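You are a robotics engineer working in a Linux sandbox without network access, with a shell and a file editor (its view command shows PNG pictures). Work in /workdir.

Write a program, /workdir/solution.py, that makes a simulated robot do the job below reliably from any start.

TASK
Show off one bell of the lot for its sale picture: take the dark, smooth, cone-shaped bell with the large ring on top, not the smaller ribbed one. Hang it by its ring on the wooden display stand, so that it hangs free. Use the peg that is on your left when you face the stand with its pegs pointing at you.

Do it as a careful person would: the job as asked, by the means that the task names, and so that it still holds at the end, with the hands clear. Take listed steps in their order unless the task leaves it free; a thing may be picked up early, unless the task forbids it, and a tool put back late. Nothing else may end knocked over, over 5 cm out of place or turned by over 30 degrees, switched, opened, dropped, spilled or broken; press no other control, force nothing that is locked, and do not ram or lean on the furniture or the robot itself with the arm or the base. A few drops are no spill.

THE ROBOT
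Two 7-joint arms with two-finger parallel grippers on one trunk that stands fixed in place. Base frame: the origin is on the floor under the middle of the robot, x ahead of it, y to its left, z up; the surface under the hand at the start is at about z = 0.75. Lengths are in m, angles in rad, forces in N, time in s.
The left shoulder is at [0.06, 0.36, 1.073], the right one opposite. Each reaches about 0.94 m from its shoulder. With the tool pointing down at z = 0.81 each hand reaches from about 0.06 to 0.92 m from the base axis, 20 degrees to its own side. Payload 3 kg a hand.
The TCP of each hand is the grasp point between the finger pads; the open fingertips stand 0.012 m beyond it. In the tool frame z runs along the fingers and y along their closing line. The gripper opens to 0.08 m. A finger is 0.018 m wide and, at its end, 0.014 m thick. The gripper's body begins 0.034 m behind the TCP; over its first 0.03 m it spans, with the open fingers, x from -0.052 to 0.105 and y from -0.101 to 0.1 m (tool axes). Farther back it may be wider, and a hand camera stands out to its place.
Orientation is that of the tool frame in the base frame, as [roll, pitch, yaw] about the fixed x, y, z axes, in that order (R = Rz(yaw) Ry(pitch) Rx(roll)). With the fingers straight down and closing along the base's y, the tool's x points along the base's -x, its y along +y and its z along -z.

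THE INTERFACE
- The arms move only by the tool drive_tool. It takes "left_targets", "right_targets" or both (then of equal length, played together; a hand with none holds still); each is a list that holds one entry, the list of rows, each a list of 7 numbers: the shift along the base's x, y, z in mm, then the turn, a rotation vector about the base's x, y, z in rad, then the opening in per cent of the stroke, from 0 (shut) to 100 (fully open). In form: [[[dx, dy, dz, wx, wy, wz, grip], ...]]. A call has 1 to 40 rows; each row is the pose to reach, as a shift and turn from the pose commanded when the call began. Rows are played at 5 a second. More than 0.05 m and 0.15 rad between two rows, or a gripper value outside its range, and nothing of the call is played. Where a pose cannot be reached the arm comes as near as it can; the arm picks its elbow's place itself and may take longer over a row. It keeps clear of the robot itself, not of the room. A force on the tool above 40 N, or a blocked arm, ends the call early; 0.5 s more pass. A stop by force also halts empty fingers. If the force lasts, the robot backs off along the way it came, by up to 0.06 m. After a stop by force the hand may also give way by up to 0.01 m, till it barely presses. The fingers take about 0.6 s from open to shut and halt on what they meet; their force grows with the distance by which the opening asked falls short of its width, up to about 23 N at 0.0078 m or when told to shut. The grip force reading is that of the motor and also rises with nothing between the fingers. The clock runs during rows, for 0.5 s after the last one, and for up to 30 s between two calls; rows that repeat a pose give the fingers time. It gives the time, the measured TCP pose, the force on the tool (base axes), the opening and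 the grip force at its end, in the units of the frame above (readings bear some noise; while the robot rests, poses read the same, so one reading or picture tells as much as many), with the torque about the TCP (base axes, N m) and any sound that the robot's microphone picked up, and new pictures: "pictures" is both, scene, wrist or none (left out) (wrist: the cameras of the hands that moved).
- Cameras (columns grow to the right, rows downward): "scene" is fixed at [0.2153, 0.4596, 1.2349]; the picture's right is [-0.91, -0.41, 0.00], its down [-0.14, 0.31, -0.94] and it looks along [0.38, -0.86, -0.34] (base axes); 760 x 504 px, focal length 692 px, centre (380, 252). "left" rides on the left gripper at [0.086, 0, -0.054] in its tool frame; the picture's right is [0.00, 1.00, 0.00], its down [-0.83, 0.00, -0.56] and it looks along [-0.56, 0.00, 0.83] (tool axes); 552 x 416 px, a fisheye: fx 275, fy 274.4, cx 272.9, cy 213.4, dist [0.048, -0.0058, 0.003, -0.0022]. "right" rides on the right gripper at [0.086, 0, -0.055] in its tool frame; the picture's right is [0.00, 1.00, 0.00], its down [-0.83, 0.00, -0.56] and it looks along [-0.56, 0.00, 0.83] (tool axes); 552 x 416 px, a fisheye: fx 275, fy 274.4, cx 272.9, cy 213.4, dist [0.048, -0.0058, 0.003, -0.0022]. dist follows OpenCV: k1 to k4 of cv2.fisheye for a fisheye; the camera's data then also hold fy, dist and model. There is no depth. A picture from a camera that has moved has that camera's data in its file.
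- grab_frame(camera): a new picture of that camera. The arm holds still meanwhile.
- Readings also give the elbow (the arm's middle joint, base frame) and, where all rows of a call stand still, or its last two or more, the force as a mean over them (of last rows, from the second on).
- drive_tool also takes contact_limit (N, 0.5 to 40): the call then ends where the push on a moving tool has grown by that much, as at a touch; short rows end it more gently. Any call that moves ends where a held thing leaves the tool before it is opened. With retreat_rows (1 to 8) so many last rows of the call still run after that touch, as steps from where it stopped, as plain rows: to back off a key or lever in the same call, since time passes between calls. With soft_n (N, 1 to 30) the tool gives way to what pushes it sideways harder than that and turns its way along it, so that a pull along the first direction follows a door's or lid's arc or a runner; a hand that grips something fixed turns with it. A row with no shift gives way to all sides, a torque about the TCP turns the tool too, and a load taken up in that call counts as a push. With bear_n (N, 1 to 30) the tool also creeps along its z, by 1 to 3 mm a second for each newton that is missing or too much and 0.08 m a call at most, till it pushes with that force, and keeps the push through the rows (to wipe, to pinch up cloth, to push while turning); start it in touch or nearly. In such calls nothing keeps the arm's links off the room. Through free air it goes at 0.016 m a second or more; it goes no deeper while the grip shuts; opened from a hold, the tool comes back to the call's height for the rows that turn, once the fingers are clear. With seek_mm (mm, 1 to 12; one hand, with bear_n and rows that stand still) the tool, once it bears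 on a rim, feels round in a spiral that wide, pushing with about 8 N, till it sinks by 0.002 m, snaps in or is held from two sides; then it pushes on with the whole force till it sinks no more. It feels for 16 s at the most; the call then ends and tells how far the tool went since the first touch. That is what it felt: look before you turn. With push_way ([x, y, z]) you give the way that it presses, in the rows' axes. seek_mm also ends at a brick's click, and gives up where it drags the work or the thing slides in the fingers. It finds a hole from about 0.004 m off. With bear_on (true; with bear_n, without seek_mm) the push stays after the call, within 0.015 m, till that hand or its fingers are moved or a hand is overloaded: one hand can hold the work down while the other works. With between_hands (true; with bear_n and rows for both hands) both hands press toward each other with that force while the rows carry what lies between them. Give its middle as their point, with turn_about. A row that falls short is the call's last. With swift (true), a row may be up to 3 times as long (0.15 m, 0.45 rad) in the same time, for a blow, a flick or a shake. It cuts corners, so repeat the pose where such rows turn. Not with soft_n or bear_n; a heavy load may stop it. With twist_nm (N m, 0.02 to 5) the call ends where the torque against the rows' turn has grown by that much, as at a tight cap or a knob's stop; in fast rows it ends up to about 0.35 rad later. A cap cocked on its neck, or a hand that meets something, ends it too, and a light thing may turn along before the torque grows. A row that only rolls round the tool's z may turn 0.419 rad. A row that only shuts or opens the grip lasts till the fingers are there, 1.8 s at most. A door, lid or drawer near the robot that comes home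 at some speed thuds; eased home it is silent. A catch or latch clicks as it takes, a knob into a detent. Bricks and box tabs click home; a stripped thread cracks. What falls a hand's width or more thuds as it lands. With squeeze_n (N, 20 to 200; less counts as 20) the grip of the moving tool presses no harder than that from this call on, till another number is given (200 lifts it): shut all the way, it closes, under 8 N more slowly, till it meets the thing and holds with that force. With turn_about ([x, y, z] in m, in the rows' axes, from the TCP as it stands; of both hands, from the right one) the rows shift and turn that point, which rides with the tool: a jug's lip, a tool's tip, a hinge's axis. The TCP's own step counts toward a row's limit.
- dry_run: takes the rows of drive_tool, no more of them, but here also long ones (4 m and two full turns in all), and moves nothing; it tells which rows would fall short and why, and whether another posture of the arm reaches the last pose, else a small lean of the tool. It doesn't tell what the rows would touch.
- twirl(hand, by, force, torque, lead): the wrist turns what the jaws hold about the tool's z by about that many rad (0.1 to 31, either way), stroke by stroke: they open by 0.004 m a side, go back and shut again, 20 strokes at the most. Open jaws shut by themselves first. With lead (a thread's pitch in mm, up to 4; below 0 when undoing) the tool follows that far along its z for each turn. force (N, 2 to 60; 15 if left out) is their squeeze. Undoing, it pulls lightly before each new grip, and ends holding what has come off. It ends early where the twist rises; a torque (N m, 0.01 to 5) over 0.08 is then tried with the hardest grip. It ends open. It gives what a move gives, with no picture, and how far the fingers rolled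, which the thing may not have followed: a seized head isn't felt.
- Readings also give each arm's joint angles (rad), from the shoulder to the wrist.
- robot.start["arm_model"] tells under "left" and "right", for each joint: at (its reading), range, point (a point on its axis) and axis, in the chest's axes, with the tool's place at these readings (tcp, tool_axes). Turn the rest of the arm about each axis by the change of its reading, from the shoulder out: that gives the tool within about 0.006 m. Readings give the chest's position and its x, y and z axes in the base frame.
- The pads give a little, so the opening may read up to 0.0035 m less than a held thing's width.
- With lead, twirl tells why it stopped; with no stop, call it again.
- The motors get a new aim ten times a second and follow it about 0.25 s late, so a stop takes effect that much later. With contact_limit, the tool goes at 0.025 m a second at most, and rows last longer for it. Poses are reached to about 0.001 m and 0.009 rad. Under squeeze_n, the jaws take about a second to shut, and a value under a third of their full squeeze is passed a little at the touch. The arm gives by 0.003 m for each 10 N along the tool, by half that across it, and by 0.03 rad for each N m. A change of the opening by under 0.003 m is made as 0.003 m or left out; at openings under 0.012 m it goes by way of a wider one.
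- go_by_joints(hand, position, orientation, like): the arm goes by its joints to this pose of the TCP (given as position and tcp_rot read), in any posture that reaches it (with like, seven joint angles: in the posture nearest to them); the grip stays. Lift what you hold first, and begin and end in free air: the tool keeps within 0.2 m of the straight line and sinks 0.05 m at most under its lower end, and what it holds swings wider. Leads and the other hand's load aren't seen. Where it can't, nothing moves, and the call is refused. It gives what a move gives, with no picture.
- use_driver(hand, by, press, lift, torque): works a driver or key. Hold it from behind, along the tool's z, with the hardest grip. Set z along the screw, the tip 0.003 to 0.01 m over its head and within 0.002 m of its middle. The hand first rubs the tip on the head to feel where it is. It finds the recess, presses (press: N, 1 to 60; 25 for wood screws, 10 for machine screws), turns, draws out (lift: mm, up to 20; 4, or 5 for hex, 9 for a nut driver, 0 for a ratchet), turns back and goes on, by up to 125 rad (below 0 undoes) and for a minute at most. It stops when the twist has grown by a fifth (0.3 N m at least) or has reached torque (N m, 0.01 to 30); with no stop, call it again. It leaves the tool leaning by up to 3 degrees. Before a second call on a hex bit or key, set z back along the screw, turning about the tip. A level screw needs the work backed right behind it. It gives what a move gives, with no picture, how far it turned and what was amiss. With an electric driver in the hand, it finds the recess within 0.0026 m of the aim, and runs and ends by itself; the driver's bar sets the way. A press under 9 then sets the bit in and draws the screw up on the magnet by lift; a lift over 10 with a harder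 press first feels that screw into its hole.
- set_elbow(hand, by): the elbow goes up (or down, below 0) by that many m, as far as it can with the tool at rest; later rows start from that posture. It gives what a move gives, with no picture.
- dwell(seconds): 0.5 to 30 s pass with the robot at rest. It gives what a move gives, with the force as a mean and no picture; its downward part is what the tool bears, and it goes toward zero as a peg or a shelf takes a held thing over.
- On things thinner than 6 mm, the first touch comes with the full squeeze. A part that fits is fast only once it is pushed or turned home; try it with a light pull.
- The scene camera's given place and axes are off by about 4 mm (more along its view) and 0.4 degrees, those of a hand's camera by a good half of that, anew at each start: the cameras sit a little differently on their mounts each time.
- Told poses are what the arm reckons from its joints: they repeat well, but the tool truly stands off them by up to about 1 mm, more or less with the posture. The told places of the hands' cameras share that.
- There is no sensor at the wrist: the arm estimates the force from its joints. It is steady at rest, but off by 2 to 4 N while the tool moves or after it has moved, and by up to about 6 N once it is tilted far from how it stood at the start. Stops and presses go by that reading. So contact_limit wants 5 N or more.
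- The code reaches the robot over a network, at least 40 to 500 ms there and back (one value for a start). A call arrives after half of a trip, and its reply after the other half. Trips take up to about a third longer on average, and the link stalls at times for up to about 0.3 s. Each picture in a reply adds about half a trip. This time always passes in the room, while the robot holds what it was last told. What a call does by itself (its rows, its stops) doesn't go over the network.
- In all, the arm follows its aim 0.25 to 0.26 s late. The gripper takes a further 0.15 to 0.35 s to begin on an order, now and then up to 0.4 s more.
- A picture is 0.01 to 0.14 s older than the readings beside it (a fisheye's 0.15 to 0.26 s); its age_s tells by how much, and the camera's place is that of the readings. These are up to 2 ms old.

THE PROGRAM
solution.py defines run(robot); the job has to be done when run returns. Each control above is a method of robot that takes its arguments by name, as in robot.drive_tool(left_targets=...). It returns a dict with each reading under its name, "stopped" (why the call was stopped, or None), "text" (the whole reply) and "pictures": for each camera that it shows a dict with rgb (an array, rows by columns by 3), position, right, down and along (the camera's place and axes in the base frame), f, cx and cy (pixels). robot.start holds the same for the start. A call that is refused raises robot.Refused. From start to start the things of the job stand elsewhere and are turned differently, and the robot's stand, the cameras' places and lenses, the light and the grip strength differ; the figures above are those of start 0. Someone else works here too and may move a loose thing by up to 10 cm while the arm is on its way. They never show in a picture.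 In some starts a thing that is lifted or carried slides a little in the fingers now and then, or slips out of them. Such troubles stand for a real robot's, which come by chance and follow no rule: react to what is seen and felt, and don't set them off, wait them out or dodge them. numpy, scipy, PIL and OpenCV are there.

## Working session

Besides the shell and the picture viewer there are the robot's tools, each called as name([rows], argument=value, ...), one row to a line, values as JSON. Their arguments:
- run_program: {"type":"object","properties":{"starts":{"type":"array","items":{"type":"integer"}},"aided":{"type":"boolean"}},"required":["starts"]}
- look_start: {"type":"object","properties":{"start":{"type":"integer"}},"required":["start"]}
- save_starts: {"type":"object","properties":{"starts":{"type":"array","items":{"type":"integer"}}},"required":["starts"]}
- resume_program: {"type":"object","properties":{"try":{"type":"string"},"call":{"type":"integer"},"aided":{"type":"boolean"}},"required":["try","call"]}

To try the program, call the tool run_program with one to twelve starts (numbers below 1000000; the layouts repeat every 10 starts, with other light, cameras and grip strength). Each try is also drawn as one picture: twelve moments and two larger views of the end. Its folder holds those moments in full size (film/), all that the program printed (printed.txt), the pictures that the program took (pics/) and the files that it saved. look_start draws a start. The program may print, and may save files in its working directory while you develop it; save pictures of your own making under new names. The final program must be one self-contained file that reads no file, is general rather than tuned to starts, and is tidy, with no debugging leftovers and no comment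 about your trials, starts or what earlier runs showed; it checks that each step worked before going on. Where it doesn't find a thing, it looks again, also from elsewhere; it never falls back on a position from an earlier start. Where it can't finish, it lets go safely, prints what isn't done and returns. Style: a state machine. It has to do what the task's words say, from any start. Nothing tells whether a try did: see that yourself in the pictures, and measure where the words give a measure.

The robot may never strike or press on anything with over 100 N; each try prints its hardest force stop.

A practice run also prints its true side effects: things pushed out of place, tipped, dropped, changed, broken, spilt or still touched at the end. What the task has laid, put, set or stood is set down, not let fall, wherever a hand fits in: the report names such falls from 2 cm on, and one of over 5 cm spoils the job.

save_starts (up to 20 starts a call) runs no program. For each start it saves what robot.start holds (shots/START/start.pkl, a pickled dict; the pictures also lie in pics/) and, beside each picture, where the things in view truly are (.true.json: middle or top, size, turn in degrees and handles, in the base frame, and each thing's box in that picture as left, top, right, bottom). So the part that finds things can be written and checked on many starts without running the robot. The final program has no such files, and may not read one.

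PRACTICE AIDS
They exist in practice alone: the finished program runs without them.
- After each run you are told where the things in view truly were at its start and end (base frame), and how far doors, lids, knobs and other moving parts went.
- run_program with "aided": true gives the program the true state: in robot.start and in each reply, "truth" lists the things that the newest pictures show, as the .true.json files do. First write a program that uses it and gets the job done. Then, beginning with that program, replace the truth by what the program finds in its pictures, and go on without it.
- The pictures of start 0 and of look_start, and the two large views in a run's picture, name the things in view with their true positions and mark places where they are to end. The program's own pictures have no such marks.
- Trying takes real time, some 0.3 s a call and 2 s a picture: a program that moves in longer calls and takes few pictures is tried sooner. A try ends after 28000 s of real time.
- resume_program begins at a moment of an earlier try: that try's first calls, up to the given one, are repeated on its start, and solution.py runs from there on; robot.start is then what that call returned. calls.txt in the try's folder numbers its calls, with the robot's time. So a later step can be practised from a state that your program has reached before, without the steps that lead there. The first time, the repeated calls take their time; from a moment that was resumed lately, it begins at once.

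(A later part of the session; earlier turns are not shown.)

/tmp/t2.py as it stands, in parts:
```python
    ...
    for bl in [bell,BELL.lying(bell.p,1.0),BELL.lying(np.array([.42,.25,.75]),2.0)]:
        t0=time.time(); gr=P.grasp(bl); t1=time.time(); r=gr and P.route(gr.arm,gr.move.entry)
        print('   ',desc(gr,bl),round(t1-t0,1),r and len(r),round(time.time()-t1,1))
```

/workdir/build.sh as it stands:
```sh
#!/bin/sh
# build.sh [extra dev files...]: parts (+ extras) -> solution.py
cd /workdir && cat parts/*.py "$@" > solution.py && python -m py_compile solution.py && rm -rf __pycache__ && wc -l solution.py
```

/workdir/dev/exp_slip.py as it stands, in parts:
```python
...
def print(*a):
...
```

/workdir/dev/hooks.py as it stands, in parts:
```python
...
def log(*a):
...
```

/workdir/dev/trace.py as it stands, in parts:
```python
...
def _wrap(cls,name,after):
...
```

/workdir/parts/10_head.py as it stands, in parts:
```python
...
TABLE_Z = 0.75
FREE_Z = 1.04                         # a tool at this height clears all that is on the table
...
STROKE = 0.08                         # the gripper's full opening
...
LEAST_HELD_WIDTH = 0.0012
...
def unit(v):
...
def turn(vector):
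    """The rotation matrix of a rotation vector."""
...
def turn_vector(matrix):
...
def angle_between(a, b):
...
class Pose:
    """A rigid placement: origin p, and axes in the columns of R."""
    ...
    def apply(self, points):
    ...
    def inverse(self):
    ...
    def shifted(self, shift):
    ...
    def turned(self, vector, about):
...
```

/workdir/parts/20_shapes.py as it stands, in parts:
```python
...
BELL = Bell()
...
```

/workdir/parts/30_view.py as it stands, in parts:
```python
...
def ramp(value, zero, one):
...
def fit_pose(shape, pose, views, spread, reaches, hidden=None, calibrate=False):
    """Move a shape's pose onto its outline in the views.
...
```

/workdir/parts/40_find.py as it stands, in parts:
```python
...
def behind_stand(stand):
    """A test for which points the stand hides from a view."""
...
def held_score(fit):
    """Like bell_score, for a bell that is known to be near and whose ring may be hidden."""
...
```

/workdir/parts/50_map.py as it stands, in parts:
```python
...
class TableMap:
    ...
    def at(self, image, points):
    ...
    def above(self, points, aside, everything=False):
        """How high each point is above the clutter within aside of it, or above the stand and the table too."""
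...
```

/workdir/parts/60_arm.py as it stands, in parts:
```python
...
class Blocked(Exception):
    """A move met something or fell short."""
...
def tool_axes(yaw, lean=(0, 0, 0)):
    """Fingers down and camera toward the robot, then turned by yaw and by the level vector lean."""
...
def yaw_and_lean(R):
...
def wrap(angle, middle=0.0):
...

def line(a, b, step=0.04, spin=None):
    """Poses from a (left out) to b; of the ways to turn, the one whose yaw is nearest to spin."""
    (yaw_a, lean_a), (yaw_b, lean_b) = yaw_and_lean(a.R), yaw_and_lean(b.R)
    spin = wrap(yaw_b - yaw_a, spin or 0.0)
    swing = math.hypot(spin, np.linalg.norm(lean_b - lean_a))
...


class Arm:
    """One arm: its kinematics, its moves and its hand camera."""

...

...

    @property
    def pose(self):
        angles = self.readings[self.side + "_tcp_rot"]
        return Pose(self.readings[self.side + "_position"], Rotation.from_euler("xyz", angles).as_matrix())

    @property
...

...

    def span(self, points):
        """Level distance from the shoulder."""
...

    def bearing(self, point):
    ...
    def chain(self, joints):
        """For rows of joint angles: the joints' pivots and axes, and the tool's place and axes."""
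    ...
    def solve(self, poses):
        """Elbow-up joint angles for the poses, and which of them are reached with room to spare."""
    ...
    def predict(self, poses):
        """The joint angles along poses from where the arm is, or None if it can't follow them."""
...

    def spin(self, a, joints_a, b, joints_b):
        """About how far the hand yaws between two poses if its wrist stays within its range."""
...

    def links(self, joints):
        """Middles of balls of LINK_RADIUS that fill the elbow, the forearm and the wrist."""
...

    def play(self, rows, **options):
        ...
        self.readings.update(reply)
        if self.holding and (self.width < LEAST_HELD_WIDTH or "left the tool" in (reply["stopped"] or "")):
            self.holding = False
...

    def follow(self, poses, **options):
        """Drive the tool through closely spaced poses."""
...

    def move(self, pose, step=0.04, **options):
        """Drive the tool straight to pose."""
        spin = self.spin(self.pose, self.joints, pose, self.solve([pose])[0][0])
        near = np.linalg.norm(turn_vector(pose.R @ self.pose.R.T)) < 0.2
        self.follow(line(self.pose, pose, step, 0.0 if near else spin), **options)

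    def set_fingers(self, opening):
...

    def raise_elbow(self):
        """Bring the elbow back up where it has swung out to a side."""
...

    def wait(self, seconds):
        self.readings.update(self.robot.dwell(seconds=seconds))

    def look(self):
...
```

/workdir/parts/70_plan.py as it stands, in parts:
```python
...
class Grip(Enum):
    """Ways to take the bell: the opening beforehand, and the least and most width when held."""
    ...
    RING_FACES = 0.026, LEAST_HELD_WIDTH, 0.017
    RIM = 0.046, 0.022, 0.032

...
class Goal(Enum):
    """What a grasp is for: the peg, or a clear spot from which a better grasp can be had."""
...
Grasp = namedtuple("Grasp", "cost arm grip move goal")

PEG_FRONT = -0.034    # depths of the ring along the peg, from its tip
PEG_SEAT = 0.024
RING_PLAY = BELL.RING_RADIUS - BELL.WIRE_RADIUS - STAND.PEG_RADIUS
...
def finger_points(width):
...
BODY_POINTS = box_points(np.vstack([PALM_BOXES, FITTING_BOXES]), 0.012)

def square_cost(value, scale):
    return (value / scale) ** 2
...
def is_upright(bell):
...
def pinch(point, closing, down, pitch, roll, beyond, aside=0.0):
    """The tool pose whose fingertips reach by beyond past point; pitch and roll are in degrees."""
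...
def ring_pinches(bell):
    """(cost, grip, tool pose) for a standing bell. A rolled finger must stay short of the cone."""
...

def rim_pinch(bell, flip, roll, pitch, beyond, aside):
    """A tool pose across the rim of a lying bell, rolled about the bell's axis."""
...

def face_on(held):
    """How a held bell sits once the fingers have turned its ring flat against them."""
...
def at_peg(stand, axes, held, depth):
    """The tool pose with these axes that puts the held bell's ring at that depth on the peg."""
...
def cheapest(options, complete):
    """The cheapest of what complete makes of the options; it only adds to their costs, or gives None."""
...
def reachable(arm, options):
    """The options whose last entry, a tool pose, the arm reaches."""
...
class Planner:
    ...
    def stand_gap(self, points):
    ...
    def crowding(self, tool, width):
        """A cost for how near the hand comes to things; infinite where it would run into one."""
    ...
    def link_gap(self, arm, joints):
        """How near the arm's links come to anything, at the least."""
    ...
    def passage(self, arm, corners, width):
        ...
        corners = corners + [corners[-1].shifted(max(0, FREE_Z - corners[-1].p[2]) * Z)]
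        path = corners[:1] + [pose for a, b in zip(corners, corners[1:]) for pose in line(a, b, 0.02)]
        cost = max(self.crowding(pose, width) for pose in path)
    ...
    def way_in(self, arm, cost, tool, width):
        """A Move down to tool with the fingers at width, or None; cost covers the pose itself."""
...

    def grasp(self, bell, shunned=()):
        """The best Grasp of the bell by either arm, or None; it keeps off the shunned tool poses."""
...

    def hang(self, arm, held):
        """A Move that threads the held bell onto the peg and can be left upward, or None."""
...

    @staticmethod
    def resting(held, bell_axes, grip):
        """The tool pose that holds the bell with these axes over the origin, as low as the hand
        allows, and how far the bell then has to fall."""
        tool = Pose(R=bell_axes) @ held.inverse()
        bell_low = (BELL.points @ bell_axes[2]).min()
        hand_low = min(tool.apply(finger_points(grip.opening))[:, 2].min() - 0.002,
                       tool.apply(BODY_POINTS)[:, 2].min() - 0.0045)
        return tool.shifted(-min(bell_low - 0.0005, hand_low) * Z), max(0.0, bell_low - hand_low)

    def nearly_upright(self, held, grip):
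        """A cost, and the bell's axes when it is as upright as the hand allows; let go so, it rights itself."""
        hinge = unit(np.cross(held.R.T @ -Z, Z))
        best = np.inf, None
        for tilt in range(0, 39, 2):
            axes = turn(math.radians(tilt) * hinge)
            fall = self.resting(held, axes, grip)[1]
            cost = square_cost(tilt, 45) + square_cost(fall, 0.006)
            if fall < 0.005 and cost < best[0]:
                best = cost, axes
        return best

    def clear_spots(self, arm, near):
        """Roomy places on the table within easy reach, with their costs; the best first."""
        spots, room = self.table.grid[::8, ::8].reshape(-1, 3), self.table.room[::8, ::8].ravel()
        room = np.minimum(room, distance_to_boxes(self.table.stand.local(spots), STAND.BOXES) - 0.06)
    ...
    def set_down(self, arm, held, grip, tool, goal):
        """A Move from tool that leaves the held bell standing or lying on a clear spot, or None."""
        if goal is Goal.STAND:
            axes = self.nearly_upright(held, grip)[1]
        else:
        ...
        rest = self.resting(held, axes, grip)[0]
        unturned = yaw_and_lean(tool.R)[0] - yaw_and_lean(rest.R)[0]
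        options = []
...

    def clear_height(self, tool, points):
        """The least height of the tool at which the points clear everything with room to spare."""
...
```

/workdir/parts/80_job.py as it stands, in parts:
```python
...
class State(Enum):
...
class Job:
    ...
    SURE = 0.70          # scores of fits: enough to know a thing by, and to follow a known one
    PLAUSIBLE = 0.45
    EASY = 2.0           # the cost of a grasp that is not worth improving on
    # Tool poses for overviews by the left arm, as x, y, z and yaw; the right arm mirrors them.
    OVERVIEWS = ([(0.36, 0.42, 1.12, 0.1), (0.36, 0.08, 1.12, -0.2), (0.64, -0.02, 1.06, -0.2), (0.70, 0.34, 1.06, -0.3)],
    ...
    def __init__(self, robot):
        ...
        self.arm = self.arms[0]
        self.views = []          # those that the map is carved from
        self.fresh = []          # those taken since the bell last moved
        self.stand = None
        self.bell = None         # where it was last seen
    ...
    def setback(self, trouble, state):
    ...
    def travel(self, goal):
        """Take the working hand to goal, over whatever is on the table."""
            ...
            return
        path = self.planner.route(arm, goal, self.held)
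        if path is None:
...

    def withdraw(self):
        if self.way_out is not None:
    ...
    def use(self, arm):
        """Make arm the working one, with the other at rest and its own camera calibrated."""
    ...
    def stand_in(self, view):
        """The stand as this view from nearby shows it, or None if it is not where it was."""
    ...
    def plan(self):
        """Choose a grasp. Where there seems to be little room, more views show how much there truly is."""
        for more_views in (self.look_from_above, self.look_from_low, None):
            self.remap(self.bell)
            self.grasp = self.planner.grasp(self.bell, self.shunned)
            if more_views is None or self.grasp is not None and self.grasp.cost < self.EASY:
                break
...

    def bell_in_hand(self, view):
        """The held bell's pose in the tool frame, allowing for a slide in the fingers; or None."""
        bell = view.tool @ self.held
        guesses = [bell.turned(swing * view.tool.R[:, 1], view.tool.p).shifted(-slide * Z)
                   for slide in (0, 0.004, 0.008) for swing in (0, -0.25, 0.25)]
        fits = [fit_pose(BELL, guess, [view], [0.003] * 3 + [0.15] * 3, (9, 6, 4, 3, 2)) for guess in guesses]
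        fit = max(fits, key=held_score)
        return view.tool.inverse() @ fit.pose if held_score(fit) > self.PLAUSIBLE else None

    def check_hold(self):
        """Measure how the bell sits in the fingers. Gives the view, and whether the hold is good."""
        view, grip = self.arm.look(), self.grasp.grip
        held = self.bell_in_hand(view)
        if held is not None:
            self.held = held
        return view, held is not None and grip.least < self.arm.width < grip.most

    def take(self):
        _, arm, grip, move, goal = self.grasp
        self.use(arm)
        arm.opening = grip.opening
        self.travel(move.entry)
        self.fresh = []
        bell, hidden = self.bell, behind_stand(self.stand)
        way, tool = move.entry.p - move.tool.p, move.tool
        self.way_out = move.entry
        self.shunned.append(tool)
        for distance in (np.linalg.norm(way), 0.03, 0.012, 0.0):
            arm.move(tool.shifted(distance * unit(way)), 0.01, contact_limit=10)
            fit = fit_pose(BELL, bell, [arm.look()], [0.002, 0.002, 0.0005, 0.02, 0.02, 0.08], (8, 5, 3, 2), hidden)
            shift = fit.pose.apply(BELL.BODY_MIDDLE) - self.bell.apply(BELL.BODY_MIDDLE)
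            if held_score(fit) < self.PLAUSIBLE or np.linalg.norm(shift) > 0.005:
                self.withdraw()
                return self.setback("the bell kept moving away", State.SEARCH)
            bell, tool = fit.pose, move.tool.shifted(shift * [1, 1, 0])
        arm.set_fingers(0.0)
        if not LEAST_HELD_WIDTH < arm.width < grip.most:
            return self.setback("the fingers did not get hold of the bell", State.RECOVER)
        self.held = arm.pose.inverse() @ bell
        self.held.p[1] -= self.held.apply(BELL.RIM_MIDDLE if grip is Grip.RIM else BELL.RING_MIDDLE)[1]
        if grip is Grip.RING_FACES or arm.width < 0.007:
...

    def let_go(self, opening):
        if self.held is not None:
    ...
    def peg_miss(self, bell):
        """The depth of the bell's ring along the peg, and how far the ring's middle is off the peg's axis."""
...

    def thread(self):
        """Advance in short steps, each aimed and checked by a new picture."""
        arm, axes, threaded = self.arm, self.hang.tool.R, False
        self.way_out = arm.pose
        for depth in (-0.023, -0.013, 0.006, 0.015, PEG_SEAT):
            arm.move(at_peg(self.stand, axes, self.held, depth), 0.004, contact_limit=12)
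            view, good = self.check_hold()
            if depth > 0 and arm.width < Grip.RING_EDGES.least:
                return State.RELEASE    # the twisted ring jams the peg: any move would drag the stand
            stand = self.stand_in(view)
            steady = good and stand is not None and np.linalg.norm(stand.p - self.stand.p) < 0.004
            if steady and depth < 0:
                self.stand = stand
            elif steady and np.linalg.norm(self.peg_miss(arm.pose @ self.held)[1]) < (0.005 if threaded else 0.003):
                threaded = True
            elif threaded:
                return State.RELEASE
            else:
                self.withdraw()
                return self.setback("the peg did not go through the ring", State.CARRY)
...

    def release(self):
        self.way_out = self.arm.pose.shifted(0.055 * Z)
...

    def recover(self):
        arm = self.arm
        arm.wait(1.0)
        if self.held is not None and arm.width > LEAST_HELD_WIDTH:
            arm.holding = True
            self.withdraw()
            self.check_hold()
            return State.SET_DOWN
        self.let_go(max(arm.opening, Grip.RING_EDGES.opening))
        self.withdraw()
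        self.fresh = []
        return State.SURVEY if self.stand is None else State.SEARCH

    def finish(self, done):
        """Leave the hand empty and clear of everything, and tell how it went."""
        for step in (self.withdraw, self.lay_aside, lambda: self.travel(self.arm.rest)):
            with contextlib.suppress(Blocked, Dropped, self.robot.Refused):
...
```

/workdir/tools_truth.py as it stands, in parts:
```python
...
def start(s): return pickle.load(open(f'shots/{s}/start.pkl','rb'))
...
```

resume_program(try="012_start18", call=205)

```text
start 18: the program ran to its end; ended at 463 s after 3 calls; force stops 0; side effects: none; picture: runs/013_start18/film.png
truly, at the start (base frame, m): ring top bell middle [0.701, 0.081, 0.774], turned -123.0 degrees; left peg of the display stand top [0.545, -0.069, 0.939], turned -107.0 degrees; ball can lid middle [0.729, 0.585, 0.957], turned -55.0 degrees; tennis ball middle [0.73, 0.583, 0.918], turned -90.0 degrees; display stand middle [0.532, -0.117, 0.849], turned -107.0 degrees; brass turtle middle [0.583, 0.361, 0.757], turned -50.0 degrees; postal scale middle [0.58, -0.43, 0.759], turned -90.0 degrees; small string bell middle [0.74, 0.215, 0.764], turned to -3.0 degrees (shut 0.0, open 360.0); small string bell clapper middle [0.728, 0.221, 0.756], turned to -5.7 degrees (shut -28.0, open 28.0); tiny string bell middle [0.613, 0.154, 0.761], turned to 0.1 degrees (shut 0.0, open 360.0); tennis ball can middle [0.729, 0.585, 0.854], turned -55.0 degrees; iron frog figurine middle [0.698, 0.49, 0.767], turned -120.0 degrees; tiny string bell clapper middle [0.6, 0.161, 0.755], turned to 0.1 degrees (shut -26.0, open 26.0); makeup brush middle [0.74, -0.32, 0.766], turned -10.0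 degrees; large poly bag middle [0.563, 0.494, 0.752]; postal scale tare button middle [0.494, -0.485, 0.769], slid to -0.0 (shut 0.0, open 0.002)
truly, at the end (base frame, m): ring top bell middle [0.699, 0.027, 0.758], turned -73.0 degrees; left peg of the display stand top [0.545, -0.069, 0.939], turned -107.0 degrees; mini cow bell clip jaw middle [0.754, 0.001, 0.793], turned to -0.0 degrees (shut 0.0, open 32.0); mini cow bell clip middle [0.759, 0.002, 0.787], turned to -0.6 degrees (shut -55.0, open 55.0); ribbed bell middle [0.755, 0.047, 0.766], turned -42.0 degrees; mini cow bell middle [0.757, 0.001, 0.762], turned -81.0 degrees; mini cow bell clip jaw middle [0.772, -0.036, 0.793], turned to -0.0 degrees (shut 0.0, open 32.0); mini cow bell clip middle [0.777, -0.035, 0.787], turned to -0.6 degrees (shut -55.0, open 55.0); mini cow bell middle [0.775, -0.035, 0.762], turned -83.0 degrees; tiny chain bell middle [0.625, 0.017, 0.756], turned to 0.0 degrees (shut 0.0, open 360.0); totem pole bell middle [0.817, 0.099, 0.802], turned -69.0 degrees; small chain bell middle [0.676, -0.081, 0.756], turned to -0.2 degrees (shut 0.0, open 360.0); flower handle bell middle [0.819, -0.068, 0.804], turned -86.0 degrees; medium chain bell middle [0.75, -0.103, 0.757], turned to -1.3 degrees (shut 0.0, open 360.0); medium chain bell clapper middle [0.736, -0.105, 0.754], turned to 0.0 degrees (shut -25.0, open 25.0); tiny string bell middle [0.613, 0.154, 0.761], turned to 0.1 degrees (shut 0.0, open 360.0)
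truly, parts that move: small string bell turns from 0 (shut) to 360 (open) degrees: -3 at the start, -3 to -3 on the way, -3 at the end; small string bell clapper turns from -28 (shut) to 28 (open) degrees: -5.7 at the start, -5.7 to -5.7 on the way, -5.7 at the end; tiny string bell turns from 0 (shut) to 360 (open) degrees: 0.1 at the start, 0.1 to 0.1 on the way, 0.1 at the end; tiny string bell clapper turns from -26 (shut) to 26 (open) degrees: 0.1 at the start, 0.1 to 0.1 on the way, 0.1 at the end; postal scale tare button slides from 0 (shut) to 2 (open) mm: -0 at the start, -0 to -0 on the way, -0 at the end; small chain bell turns from 0 (shut) to 360 (open) degrees: -0.2 at the start, -0.2 to -0.2 on the way, -0.2 at the end; medium chain bell clapper turns from -25 (shut) to 25 (open) degrees: 0 at the start, 0 to 0 on the way, 0 at the end; medium chain bell turns from 0 (shut) to 360 (open) degrees: -1.3 at the start, -1.3 to -1.3 on the way, -1.3 at the end
459.5 [1.002, 0.88, -0.581, 1.646, 0.29, 0.49, 0.705] [0.2529, 0.1418, 1.221] [0.715, 0.0323, 0.8366] True
0.021 460.7 [0.808, 0.803, -0.363, 1.648, -0.049, 0.483, 0.913] [0.2748, 0.1771, 1.2368] [0.7151, 0.0324, 0.8373] None  ['left_elbow: [0.2748, 0.1771, 1.2368]', 'right_elbow: [-0.1179, -0.394, 1.3451]']
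0.1 461.9 [0.658, 0.775, -0.195, 1.642, -0.281, 0.499, 1.054] [0.2911, 0.2019, 1.2421] [0.7149, 0.0321, 0.8372] None  ['left_elbow: [0.2911, 0.2019, 1.2421]', 'right_elbow: [-0.1179, -0.394, 1.3451]']
0.1 462.8 [0.656, 0.775, -0.195, 1.642, -0.279, 0.499, 1.052] [0.2911, 0.2019, 1.2421] [0.7149, 0.0321, 0.837] None  ['left_elbow: [0.2911, 0.2019, 1.2421]', 'right_elbow: [-0.1179, -0.394, 1.3451]']
```

```bash
cd /workdir && sed -n 48,55p runs/009_start0/calls.txt; cat > dev/exp_grip.py <<'E'

def run(robot):
    def go(g,dz=0,n=6,**k):
        r=robot.drive_tool(right_targets=[[[0,0,dz*min(1,(i+1)/3),0,0,0,g/0.8] for i in range(n)]],**k)
        t=[t for t in r.get('truth',[]) if t['name']=='ring top bell']
        print(g,dz,r['time_s'],r['right_grip_width'],r['right_grip_force'],r['stopped'],[(x['centre'],x['yaw']) for x in t])
    print(robot.start['right_grip_width'])
    go(0,squeeze_n=20); go(12.1); go(12.1,10); go(12.1,-10); go(36); go(12.1); go(12.1,10); go(12.1,-10); go(36); go(10); go(36); go(13); go(36,20); go(36,20); go(12.1)
E
./build.sh dev/exp_grip.py
```

```text
48 100.4 s drive_tool
49 100.6 s grab_frame
50 102.1 s drive_tool
51 102.3 s grab_frame
52 105.2 s drive_tool
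53 106.8 s drive_tool
54 107.0 s grab_frame
55 108.8 s drive_tool
1628 solution.py
```

resume_program(try="009_start0", call=51, aided=true)

```text
start 0: the program ran to its end; ended at 136 s after 15 calls; force stops 0; side effects: none; picture: runs/014_start0/film.png
truly, at the start (base frame, m): ring top bell middle [0.756, -0.051, 0.774], turned 89.0 degrees; left peg of the display stand top [0.464, -0.335, 0.939], turned 34.0 degrees; tiny chain bell middle [0.675, -0.083, 0.756], turned to 0.0 degrees (shut 0.0, open 360.0); tiny string bell middle [0.663, 0.055, 0.761], turned to 0.1 degrees (shut 0.0, open 360.0); mini cow bell clip jaw middle [0.804, -0.099, 0.793], turned to -0.0 degrees (shut 0.0, open 32.0); mini cow bell clip middle [0.809, -0.098, 0.787], turned to -0.6 degrees (shut -55.0, open 55.0); mini cow bell clip jaw middle [0.822, -0.136, 0.793], turned to -0.0 degrees (shut 0.0, open 32.0); ribbed bell middle [0.805, -0.053, 0.766], turned -42.0 degrees; postal scale tare button middle [0.544, -0.585, 0.769], slid to -0.0 (shut 0.0, open 0.002); mini cow bell clip middle [0.827, -0.135, 0.787], turned to -0.6 degrees (shut -55.0, open 55.0); mini cow bell middle [0.807, -0.099, 0.762], turned -81.0 degrees; display stand middle [0.505, -0.306, 0.849], turned 34.0 degrees; small chain bell middle [0.726, -0.181, 0.756], turned to -0.2 degrees (shut 0.0, open 360.0); small chain bell clapper middle [0.713, -0.184, 0.753], turned to 0.0 degrees (shut -26.0, open 26.0); totem pole bell middle [0.867, -0.001, 0.802], turned -69.0 degrees; small string bell middle [0.79, 0.115, 0.764], turned to -3.0 degrees (shut 0.0, open 360.0)
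truly, at the end (base frame, m): ring top bell middle [0.756, -0.053, 0.774], turned 89.0 degrees; left peg of the display stand top [0.464, -0.335, 0.939], turned 34.0 degrees; mini cow bell clip jaw middle [0.804, -0.099, 0.793], turned to -0.0 degrees (shut 0.0, open 32.0); mini cow bell clip middle [0.809, -0.098, 0.787], turned to -0.6 degrees (shut -55.0, open 55.0); ribbed bell middle [0.805, -0.053, 0.766], turned -42.0 degrees; mini cow bell middle [0.807, -0.099, 0.762], turned -81.0 degrees; tiny chain bell middle [0.675, -0.083, 0.756], turned to 0.0 degrees (shut 0.0, open 360.0); mini cow bell clip jaw middle [0.822, -0.136, 0.793], turned to -0.0 degrees (shut 0.0, open 32.0); mini cow bell clip middle [0.827, -0.135, 0.787], turned to -0.6 degrees (shut -55.0, open 55.0); totem pole bell middle [0.867, -0.001, 0.802], turned -69.0 degrees; mini cow bell middle [0.825, -0.135, 0.762], turned -83.0 degrees; small chain bell middle [0.726, -0.181, 0.756], turned to -0.2 degrees (shut 0.0, open 360.0); tiny string bell middle [0.663, 0.055, 0.761], turned to 0.1 degrees (shut 0.0, open 360.0); small chain bell clapper middle [0.713, -0.184, 0.753], turned to 0.0 degrees (shut -26.0, open 26.0); flower handle bell middle [0.869, -0.168, 0.804], turned -86.0 degrees; medium chain bell middle [0.8, -0.203, 0.757], turned to -1.3 degrees (shut 0.0, open 360.0)
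truly, parts that move: tiny chain bell turns from 0 (shut) to 360 (open) degrees: 0 at the start, 0 to 0 on the way, 0 at the end; tiny string bell turns from 0 (shut) to 360 (open) degrees: 0.1 at the start, 0.1 to 0.1 on the way, 0.1 at the end; mini cow bell clip jaw turns from 0 (shut) to 32 (open) degrees: -0 at the start, -0 to -0 on the way, -0 at the end; mini cow bell clip turns from -55 (shut) to 55 (open) degrees: -0.6 at the start, -0.6 to -0.6 on the way, -0.6 at the end; mini cow bell clip jaw turns from 0 (shut) to 32 (open) degrees: -0 at the start, -0 to -0 on the way, -0 at the end; postal scale tare button slides from 0 (shut) to 2 (open) mm: -0 at the start, -0 to -0 on the way, -0 at the end; mini cow bell clip turns from -55 (shut) to 55 (open) degrees: -0.6 at the start, -0.6 to -0.6 on the way, -0.6 at the end; small chain bell turns from 0 (shut) to 360 (open) degrees: -0.2 at the start, -0.2 to -0.2 on the way, -0.2 at the end
0.0361
0 0 105.2 0.0139 17.6 None [([0.756, -0.05, 0.774], 89.0)]
12.1 0 107.1 0.0139 17.6 None [([0.756, -0.05, 0.774], 89.0)]
12.1 10 109.0 0.0139 18.1 None [([0.756, -0.05, 0.784], 89.0)]
12.1 -10 110.9 0.0139 18.1 None [([0.756, -0.05, 0.774], 89.0)]
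36 0 113.1 0.0359 0.0 None [([0.756, -0.05, 0.774], 89.0)]
12.1 0 116.2 0.0139 18.0 None [([0.756, -0.05, 0.774], 89.0)]
12.1 10 118.1 0.0139 18.6 None [([0.756, -0.05, 0.783], 89.0)]
12.1 -10 120.0 0.0139 18.2 None [([0.756, -0.05, 0.774], 89.0)]
36 0 122.3 0.0359 0.1 None [([0.756, -0.05, 0.774], 89.0)]
10 0 125.0 0.0139 18.8 None [([0.756, -0.05, 0.774], 89.0)]
36 0 127.3 0.0359 0.1 None [([0.756, -0.05, 0.774], 89.0)]
13 0 129.8 0.0139 17.5 None [([0.756, -0.05, 0.774], 89.0)]
36 20 131.7 0.0359 0.0 None [([0.756, -0.053, 0.774], 89.0)]
36 20 133.6 0.0359 0.0 None [([0.756, -0.053, 0.774], 89.0)]
12.1 0 136.0 0.0118 0.0 None [([0.756, -0.053, 0.774], 89.0)]
```

```bash
cd /workdir && python - <<'E'
p='parts/60_arm.py'; s=open(p).read()
s=s.replace('''    def span(self, points):''','''    @property
    def gripping(self):
        return self.width > LEAST_HELD_WIDTH and self.readings[self.side + "_grip_force"] > 4

    def span(self, points):''')
s=s.replace('''(self.width < LEAST_HELD_WIDTH or "left the tool" in (reply["stopped"] or ""))''','''(not self.gripping or "left the tool" in (reply["stopped"] or ""))''')
a=s.index("    def raise_elbow(self):"); b=s.index("    def wait(")
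s=s[:a]+'''    def close_fingers(self):
        """Grip, then aim the jaws only a little under the width, so that they can't flick a slipping thing away."""
        self.set_fingers(0.0)
        if self.width > 0.013:
            self.opening = max(0.0121, self.width - 0.0035)

    def raise_elbow(self):
        """Bring the elbow back up where it has swung out to a side."""
        joints, reached = self.solve([self.pose])
        upright, actual = self.chain(np.vstack([joints, self.joints]))[0][:, 3]
        if reached[0] and np.linalg.norm(upright - actual) > 0.03:
            self.readings.update(self.robot.set_elbow(hand=self.side, by=0.15))

'''+s[b:]
s=s.replace('''    def move(self, pose, step=0.04, **options):
        """Drive the tool straight to pose."""
        spin = self.spin(self.pose, self.joints, pose, self.solve([pose])[0][0])
        near = np.linalg.norm(turn_vector(pose.R @ self.pose.R.T)) < 0.2
        self.follow(line(self.pose, pose, step, 0.0 if near else spin), **options)
''','''    def move(self, pose, step=0.04, **options):
        """Drive the tool straight to pose."""
        near = np.linalg.norm(turn_vector(pose.R @ self.pose.R.T)) < 0.2
        self.follow(line(self.pose, pose, step, 0.0 if near else self.spin_to(pose)), **options)
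''')
a=s.index("    def spin(self, a, joints_a"); b=s.index("    def links(")
s=s[:a]+'''    def spin_to(self, pose):
        """About how far the hand yaws on its way to pose if its wrist stays within its range."""
        roll = self.solve([pose])[0][0, 6] - self.joints[6]
        return self.sign * roll + self.bearing(pose.p) - self.bearing(self.pose.p)

'''+s[b:]
s=s.replace('''def line(a, b, step=0.04, spin=None):''','''def line(a, b, step, spin=0.0):''').replace("spin = wrap(yaw_b - yaw_a, spin or 0.0)","spin = wrap(yaw_b - yaw_a, spin)")
s=s.replace('''class Arm:
''','''def polyline(corners, step):
    return [pose for a, b in zip(corners, corners[1:]) for pose in line(a, b, step)]


class Arm:
''')
open(p,'w').write(s)

p='parts/70_plan.py'; s=open(p).read()
s=s.replace("RIM = 0.046, 0.022, 0.032","RIM = 0.046, 0.018, 0.034")
s=s.replace("PEG_FRONT = -0.034 ","PEG_FRONT = -0.032 ")
a=s.index("def rim_pinch(bell"); b=s.index("def face_on(")
s=s[:a]+'''def rim_pinch(bell, flip, skew, pitch, beyond, aside):
    """A level pinch across the rim of a lying bell; the more askew, the more it takes of the cone."""
    closing = flip * turn(math.radians(skew) * Z) @ unit(np.cross(Z, bell.R[:, 2]))
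    point = bell.apply(BELL.RIM_MIDDLE + abs(skew) / 10000 * Z)
    return pinch(point, closing, -Z, pitch, 0, beyond, aside)


def rim_pinches(bell, skews):
    """(cost, grip, tool pose) for a lying bell."""
    holds = [(0.0115, 0.0), (0.009, 0.0), (0.007, 0.0), (0.007, 0.003), (0.007, -0.003), (0.005, 0.0)]
    for flip, skew, pitch, (beyond, aside) in itertools.product((1, -1), skews, range(-27, 55, 3), holds):
        cost = square_cost(skew, 45) + square_cost(pitch, 120) + square_cost(0.0115 - beyond, 0.008) + 30 * abs(aside)
        yield cost, Grip.RIM, rim_pinch(bell, flip, skew, pitch, beyond, aside)


'''+s[b:]
s=s.replace('''path = corners[:1] + [pose for a, b in zip(corners, corners[1:]) for pose in line(a, b, 0.02)]''','''path = corners[:1] + polyline(corners, 0.02)''')
a=s.index("    def grasp(self"); b=s.index("    def hang(self")
s=s[:a]+'''    def grasp(self, bell, shunned):
        """The best Grasp of the bell by either arm, or None; it keeps off the shunned tool poses."""
        if is_upright(bell):
            pinches = list(ring_pinches(bell))
            ways = {Goal.HANG: [pinch for pinch in pinches if pinch[1] is Grip.RING_EDGES],
                    Goal.STAND: [(cost + self.DETOUR_COST, grip, tool) for cost, grip, tool in pinches]}
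        else:
            ways = {Goal.STAND: [(cost + self.resting(tool.inverse() @ bell, grip, Goal.STAND)[0], grip, tool)
                                 for cost, grip, tool in rim_pinches(bell, [0])
                                 if tool.R[:, 2] @ bell.R[:, 2] < 0.05],
                    Goal.LIE: [(cost + self.DETOUR_COST, grip, tool)
                               for cost, grip, tool in rim_pinches(bell, range(-42, 43, 14))]}
        options = []
        for goal, pinches in ways.items():
            for cost, grip, tool in pinches:
                cost += self.crowding(tool, grip.opening) + sum(
                    np.abs(tool.p - other.p).max() < 0.015 and np.abs(tool.R - other.R).max() < 0.2 for other in shunned)
                if cost < np.inf:
                    options.append((cost, grip, goal, tool))
        sequels = {}

        def complete(cost, arm, grip, goal, tool):
            move, held = self.way_in(arm, cost, tool, grip.opening), tool.inverse() @ bell
            key = arm, goal, tuple(np.round(held.R[:, 2], 2))
            if move and key not in sequels:
                sequels[key] = self.hang(arm, held) if goal is Goal.HANG else self.set_down(arm, held, grip, tool, goal)
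            if not (move and sequels[key]):
                return None
            return Grasp(move.cost + (goal is Goal.HANG) * sequels[key].cost, arm, grip, move, goal)

        return cheapest([(cost + ramp(arm.span(bell.p), 0.6, 1.0), arm, *rest)
                         for arm in self.arms for cost, *rest in reachable(arm, options)], complete)

'''+s[b:]
a=s.index("    @staticmethod\n    def resting("); b=s.index("    def clear_spots(")
s=s[:a]+'''    @staticmethod
    def resting(held, grip, goal):
        """A cost, and the tool pose that sets the held bell down at the origin as the goal asks.

        Where the hand is in the way of standing it up fully, the bell is let go
        leaning a little, and rights itself.
        """
        if goal is Goal.STAND:
            hinge, aim = unit(np.cross(held.R.T @ -Z, Z)), 0
            frames = [turn(tilt * hinge) @ held.R.T for tilt in np.radians(np.arange(0, 39, 2))]
        else:
            aim = BELL.LYING_TILT
            frames = [tool_axes(0, pitch * Y) for pitch in np.radians(np.arange(-30, 61, 3))]
        best = np.inf, None
        for R in frames:
            bell = Pose(R=R) @ held
            bell_low = bell.p[2] + (BELL.points @ bell.R[2]).min()
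            low = min(bell_low - 0.0005, (finger_points(grip.opening) @ R[2]).min() - 0.002,
                      (BODY_POINTS @ R[2]).min() - 0.0045)
            cost = square_cost(angle_between(bell.R[:, 2], Z) - aim, 0.8) + square_cost(bell_low - low, 0.006)
            if bell_low - low < 0.005 and cost < best[0]:
                best = cost, Pose([-bell.p[0], -bell.p[1], -low], R)
        return best

'''+s[b:]
a=s.index("        if goal is Goal.STAND:\n            axes = self.nearly_upright"); b=s.index("        unturned =")
s=s[:a]+'''        rest = self.resting(held, grip, goal)[1]
        if rest is None:
            return None
'''+s[b:]
a=s.index("    def clear_height(")
s=s[:a]+'''    def clear_height(self, tool, points, margin):
        """The least height of the tool at which the points clear everything by the margin."""
        return tool.p[2] + margin - self.table.above(tool.apply(points), 0.8 * margin, everything=True).min()

    def hover_height(self, arm, tool):
        """The least height at which the hand and the arm can stay over a place."""
        height = self.clear_height(tool, np.vstack([BODY_POINTS, finger_points(arm.opening)]), 0.025)
        for height in np.arange(max(height, tool.p[2]), FREE_Z, 0.02):
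            if self.link_gap(arm, arm.solve([Pose([*tool.p[:2], height], tool.R)])[0]) > 0.02:
                return height
        return FREE_Z

    def under_stand(self, tool, points):
        """Whether the bar or a peg is in the way of rising straight up."""
        return min(self.stand_gap(tool.apply(points) + rise * Z) for rise in np.arange(0.005, 0.2, 0.005)) < 0.003

    def can_follow(self, arm, path, gap=LEAST_LINK_GAP):
        """Whether the arm, from the posture that it has, keeps its links clear along the path."""
        joints = arm.predict(path)
        return joints is not None and self.link_gap(arm, joints) > gap

    @staticmethod
    def tracks(start, goal, spin, exits):
        """Ways from start to goal: straight, or bent in the middle; first by exits to a side, if given."""
        ways = [turn(angle * Z) @ X for angle in np.radians(np.arange(0, 360, 45))]
        direct = line(start, goal, 0.02, spin)
        middle = direct[(len(direct) - 1) // 2]
        for out in [0 * X] + [distance * way for distance in exits for way in ways]:
            first = [start] + (line(start, start.shifted(out), 0.02) if out.any() else [])
            yield first + line(first[-1], goal, 0.02, spin)
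            for aside, way in itertools.product((0.08, 0.18), ways):
                via = middle.shifted(out / 2 + aside * way)
                yield first + line(first[-1], via, 0.02, spin / 2) + line(via, goal, 0.02, spin / 2)

    def route(self, arm, goal, held=None):
        """Poses that take the hand over all things to goal, or None.

        A held bell is kept low and away from other things, so that a fall does little harm.
        """
        start, carrying = arm.pose, held is not None
        points = hand_points(arm.opening, held)
        spin = wrap(yaw_and_lean(goal.R)[0] - yaw_and_lean(start.R)[0], arm.spin_to(goal))
        routes = []
        for track in self.tracks(start, goal, spin, [0.06] if carrying else []):
            places = np.array([pose.p for pose in track])
            need = np.array([self.clear_height(pose, points, 0.014 if carrying else 0.02) for pose in track])
            need = ndimage.maximum_filter1d(need, 3)
            if need.max() > FREE_Z + 0.1:
                continue
            if carrying:
                places[1:-1, 2] = TABLE_Z
            steps = np.arange(len(track))
            heights = (np.maximum(places[:, 2], need) - 0.025 * np.abs(steps - steps[:, None])).max(1)
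            cost = 0.02 * len(track) + np.abs(np.diff(heights)).sum()
            if carrying:
                cost += (heights - TABLE_Z) @ (0.3 + ramp(self.table.at(self.table.room, places), 0.1, 0))
            routes += [(cost + 30 * extra, track, heights + extra) for extra in (0, 0.03, 0.08)]
        for _, track, heights in sorted(routes, key=lambda route: route[0])[:150]:
            path = polyline([start] + [Pose([*pose.p[:2], z], pose.R) for pose, z in zip(track, heights)] + [goal], 0.035)
            if self.can_follow(arm, path):
                return path
        return None
'''
s=s.replace('''def square_cost(''','''def hand_points(width, held=None):
    """A thinner set of points on the whole hand, and on the bell that it holds."""
    bell = [] if held is None else [held.apply(BELL.points[::23])]
    return np.vstack([BODY_POINTS[::2], finger_points(width)[::4]] + bell)


def square_cost(''')
open(p,'w').write(s)

p='parts/80_job.py'; s=open(p).read()
a=s.index("        path = self.planner.route(arm, goal, self.held)"); b=s.index("    def withdraw(self):")
s=s[:a]+'''        if self.held is not None and self.planner.under_stand(arm.pose, hand_points(arm.opening, self.held)):
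            self.withdraw()
        path = self.planner.route(arm, goal, self.held)
        if path is None:
            arm.raise_elbow()
            path = self.planner.route(arm, goal, self.held)
        if path is None:
            raise Blocked("there is no clear way for the arm")
        self.way_out = None
        arm.follow(path)

    def make_way(self, pose):
        """Before a short move among things, see that the arm's links will stay clear of them."""
        path = line(self.arm.pose, pose, 0.02)
        if not self.planner.can_follow(self.arm, path, 0.025):
            self.arm.raise_elbow()
            if not self.planner.can_follow(self.arm, path, 0.003):
                raise Blocked("the arm would touch something")

'''+s[b:]
s=s.replace('''        views = []
        for pose in itertools.compress''','''        views = []
        self.arm.raise_elbow()
        for pose in itertools.compress''')
s=s.replace('''        for more_views in (self.look_from_above, self.look_from_low, None):
''','''        for easy, more_views in ((2.0, self.look_from_above), (3.5, self.look_from_low), (np.inf, None)):
''').replace("self.grasp.cost < self.EASY","self.grasp.cost < easy").replace("    EASY = 2.0           # the cost of a grasp that is not worth improving on\n","")
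a=s.index("    def bell_in_hand("); b=s.index("    def let_go(")
s=s[:a]+'''    def bell_in_hand(self, view):
        """The held bell's pose in the tool frame, allowing for a slide or a twist in the fingers; or None."""
        bell, tool = view.tool @ self.held, view.tool
        guesses = [bell.turned(swing * tool.R[:, 1], tool.p).shifted(-slide * Z)
                   for slide in (0, 0.004, 0.008) for swing in (0, -0.25, 0.25)]
        if self.grasp.grip is Grip.RIM:
            guesses += [bell.turned(twist * tool.R[:, 2], tool.p) for twist in (-0.5, -0.25, 0.25, 0.5)]
        best = None
        for guess in guesses:
            fit = fit_pose(BELL, guess, [view], [0.003] * 3 + [0.15] * 3, (9, 6, 4, 3, 2))
            best = max(best or fit, fit, key=held_score)
            if held_score(best) > 0.9:
                break
        return tool.inverse() @ best.pose if held_score(best) > self.PLAUSIBLE else None

    def check_hold(self):
        """Measure how the bell sits in the fingers. Gives the view, and whether the hold is good."""
        view, grip = self.arm.look(), self.grasp.grip
        held = self.bell_in_hand(view)
        if held is not None:
            self.held = held
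        return view, held is not None and grip.least < self.arm.width < grip.most

    def take(self):
        """Come down in steps, following the bell in the pictures, then grip it and check the hold."""
        _, arm, grip, move, goal = self.grasp
        self.use(arm)
        arm.opening = grip.opening
        arm.raise_elbow()
        self.travel(move.entry)
        self.fresh = []
        self.shunned.append(move.tool)
        self.make_way(move.tool)
        self.way_out = move.entry
        bell, tool, way = self.bell, move.tool, move.entry.p - move.tool.p
        for distance in (np.linalg.norm(way), 0.03, 0.012, 0.0):
            arm.move(tool.shifted(distance * unit(way)), 0.01, contact_limit=10)
            fit = fit_pose(BELL, bell, [arm.look()], [0.002, 0.002, 0.0005, 0.02, 0.02, 0.08], (8, 5, 3, 2),
                           behind_stand(self.stand))
            shift = fit.pose.apply(BELL.BODY_MIDDLE) - self.bell.apply(BELL.BODY_MIDDLE)
            if held_score(fit) < self.GLIMPSED or np.linalg.norm(shift) > 0.005:
                self.withdraw()
                return self.setback("the bell was not where it had been seen", State.SEARCH)
            if held_score(fit) > self.PLAUSIBLE:
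                bell, tool = fit.pose, move.tool.shifted(shift * [1, 1, 0])
        arm.close_fingers()
        self.held = arm.pose.inverse() @ bell
        self.held.p[1] -= self.held.apply(BELL.RIM_MIDDLE if grip is Grip.RIM else BELL.RING_MIDDLE)[1]
        if grip is not Grip.RIM and arm.width < 0.007:
            self.held = face_on(self.held)
        if not (arm.gripping and self.check_hold()[1]):
            self.let_go(grip.opening)
            self.withdraw()
            return self.setback("the fingers did not get a good hold of the bell", State.SEARCH)
        arm.holding = True
        self.shunned.pop()
        self.setbacks = 0
        return State.CARRY if goal is Goal.HANG else State.SET_DOWN

    def set_down(self):
        arm, grip = self.arm, self.grasp.grip
        goals = [Goal.LIE] if self.grasp.goal is Goal.LIE else [Goal.STAND, Goal.LIE]
        for _ in range(3):
            moves = (self.planner.set_down(arm, self.held, grip, arm.pose, goal) for goal in goals)
            move = next(filter(None, moves), None)
            if move is None:
                raise Blocked("there is no clear spot to set the bell down on")
            planned = self.held
            self.travel(move.tool.shifted(0.016 * unit(move.entry.p - move.tool.p)))
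            self.check_hold()
            if np.linalg.norm(self.held.apply(BELL.BODY_MIDDLE) - planned.apply(BELL.BODY_MIDDLE)) < 0.002:
                break
        self.make_way(move.tool)
        self.way_out = move.entry
        with contextlib.suppress(Blocked):    # a touch on the table ends the way down
            arm.move(move.tool, 0.005, contact_limit=7)
        self.let_go(grip.opening)
        self.withdraw()
        return State.SEARCH

'''+s[b:]
s=s.replace("    PLAUSIBLE = 0.45\n","    PLAUSIBLE = 0.45\n    GLIMPSED = 0.28\n")
a=s.index("    def thread(self):"); b=s.index("    def release(self):")
s=s[:a]+'''    def thread(self):
        """Put the ring over the peg's tip, see that it is on, then slide it along and lower it."""
        arm = self.arm
        aimed, over_tip, seated = (at_peg(self.stand, self.hang.tool.R, self.held, depth)
                                   for depth in (-0.018, 0.010, PEG_SEAT))
        self.make_way(seated)
        self.way_out = arm.pose
        arm.follow(polyline([arm.pose, aimed, over_tip], 0.0075))
        view, good = self.check_hold()
        stand, miss = self.stand_in(view), self.peg_miss(arm.pose @ self.held)[1]
        if not good or stand is None or np.linalg.norm(stand.p - self.stand.p) > 0.004 or np.linalg.norm(miss) > 0.0042:
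            self.withdraw()
            return self.setback("the peg did not go through the ring", State.CARRY)
        seated = at_peg(self.stand, self.hang.tool.R, self.held, PEG_SEAT)
        self.way_out = arm.pose.shifted(0.055 * Z)
        arm.follow(polyline([arm.pose, seated, seated.shifted((0.001 - RING_PLAY) * Z)], 0.005))
        return State.RELEASE

'''+s[b:]
a=s.index("    def recover(self):"); b=s.index("    def finish(")
s=s[:a]+'''    def recover(self):
        arm = self.arm
        arm.wait(1.0)
        if self.held is not None and arm.gripping:
            arm.holding = True
            self.withdraw()
            self.check_hold()
            return State.SET_DOWN
        at_the_peg = self.held is not None and np.linalg.norm(self.peg_miss(arm.pose @ self.held)[1]) < 0.01
        self.let_go(min(STROKE, arm.width + 0.01))
        self.withdraw()
        arm.opening = max(arm.opening, Grip.RING_EDGES.opening)
        self.fresh = []
        return State.SURVEY if self.stand is None else State.VERIFY if at_the_peg else State.SEARCH

'''+s[b:]
open(p,'w').write(s)
p='dev/trace.py'; s=open(p).read()
s+='''
def _r(r,s,arm,goal,held=None):
    if held is None: return '' if r else 'None'
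    if not r: return 'None (held)'
    return 'held: %d rows, bell low mm %s'%(len(r),' '.join('%.0f'%(((p@held).apply(BELL.points[::23])[:,2].min()-TABLE_Z)*1000) for p in r[::2]))
_wrap(Planner,'route',_r)
def _p(s,rows,**o):
    try: return _play(s,rows,**o)
    except Dropped:
        log('  dropped near',np.round(s.pose.p,3),'w',s.width); raise
_play=Arm.play; Arm.play=_p
'''
open(p,'w').write(s)
E
./build.sh dev/hooks.py dev/trace.py; sed -i 's/P.grasp(bl)/P.grasp(bl,[])/' /tmp/t2.py; python /tmp/t2.py | cut -c1-150
```

```text
1734 solution.py
0 flower 110.000015
    right RING_EDGES HANG cost 0.40 (pick 0.40) pitch -0 roll -0 yaw 179 ring [ 0.  0. -2.] entry [0.   0.   0.07] 1.6 34 0.1
    right RIM LIE cost 3.54 (pick 3.54) pitch -39 roll -0 yaw -151 ring [ 16.433 -15.624  31.399] entry [0.   0.   0.07] 0.9 36 0.1
    left RIM STAND cost 1.68 (pick 1.68) pitch 15 roll -0 yaw -65 ring [37.577 -0.     6.312] entry [0.   0.   0.07] 2.6 20 0.0
1 flower 110.000015
    left RING_EDGES HANG cost 1.63 (pick 1.52) pitch 25 roll -0 yaw 1 ring [-0.  0. -2.] entry [0.   0.   0.07] 0.9 36 0.1
    None 0.5 None 0.0
    left RIM STAND cost 1.68 (pick 1.68) pitch 15 roll -0 yaw -65 ring [37.577 -0.     6.312] entry [0.   0.   0.07] 2.6 22 0.1
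4 flower 110.000015
    left RING_EDGES HANG cost 3.29 (pick 3.21) pitch 25 roll -0 yaw 0 ring [-0.  0.  3.] entry [0.   0.   0.07] 0.9 36 0.1
    None 0.5 None 0.0
    left RIM STAND cost 1.68 (pick 1.68) pitch 15 roll -0 yaw -65 ring [37.577 -0.     6.312] entry [0.   0.   0.07] 2.8 20 0.0
5 flower 110.000015
    right RING_EDGES HANG cost 0.58 (pick 0.57) pitch -10 roll -0 yaw 140 ring [ 0. -0. -2.] entry [-0.009  0.008  0.069] 1.9 32 0.1
    right RIM LIE cost 2.62 (pick 2.62) pitch 9 roll -0 yaw 57 ring [-33.795   0.     19.483] entry [-0.006 -0.009  0.069] 1.1 32 0.1
    left RIM STAND cost 1.68 (pick 1.68) pitch 15 roll -0 yaw -65 ring [37.577 -0.     6.312] entry [0.   0.   0.07] 2.5 20 0.0
7 flower 110.000015
    left RING_EDGES HANG cost 0.92 (pick 0.79) pitch 10 roll 12 yaw 9 ring [-0. -0. -1.] entry [-0.002  0.014  0.068] 3.2 36 0.1
    left RIM LIE cost 4.54 (pick 4.54) pitch -33 roll -0 yaw 99 ring [-28.226 -21.372   0.262] entry [0.   0.   0.07] 7.1 37 0.1
    left RIM STAND cost 1.68 (pick 1.68) pitch 15 roll -0 yaw -65 ring [37.577 -0.     6.312] entry [0.   0.   0.07] 2.6 22 0.1
9 flower 110.000015
    left RING_EDGES HANG cost 1.68 (pick 1.50) pitch -15 roll 22 yaw 14 ring [0. 0. 3.] entry [-0.008  0.025  0.065] 2.0 31 0.1
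    left RIM LIE cost 6.92 (pick 6.92) pitch -12 roll -0 yaw 57 ring [-34.457   0.      8.277] entry [0.   0.   0.07] 0.5 32 0.1
    left RIM STAND cost 1.68 (pick 1.68) pitch 15 roll -0 yaw -65 ring [37.577 -0.     6.312] entry [0.   0.   0.07] 2.5 20 0.0
```

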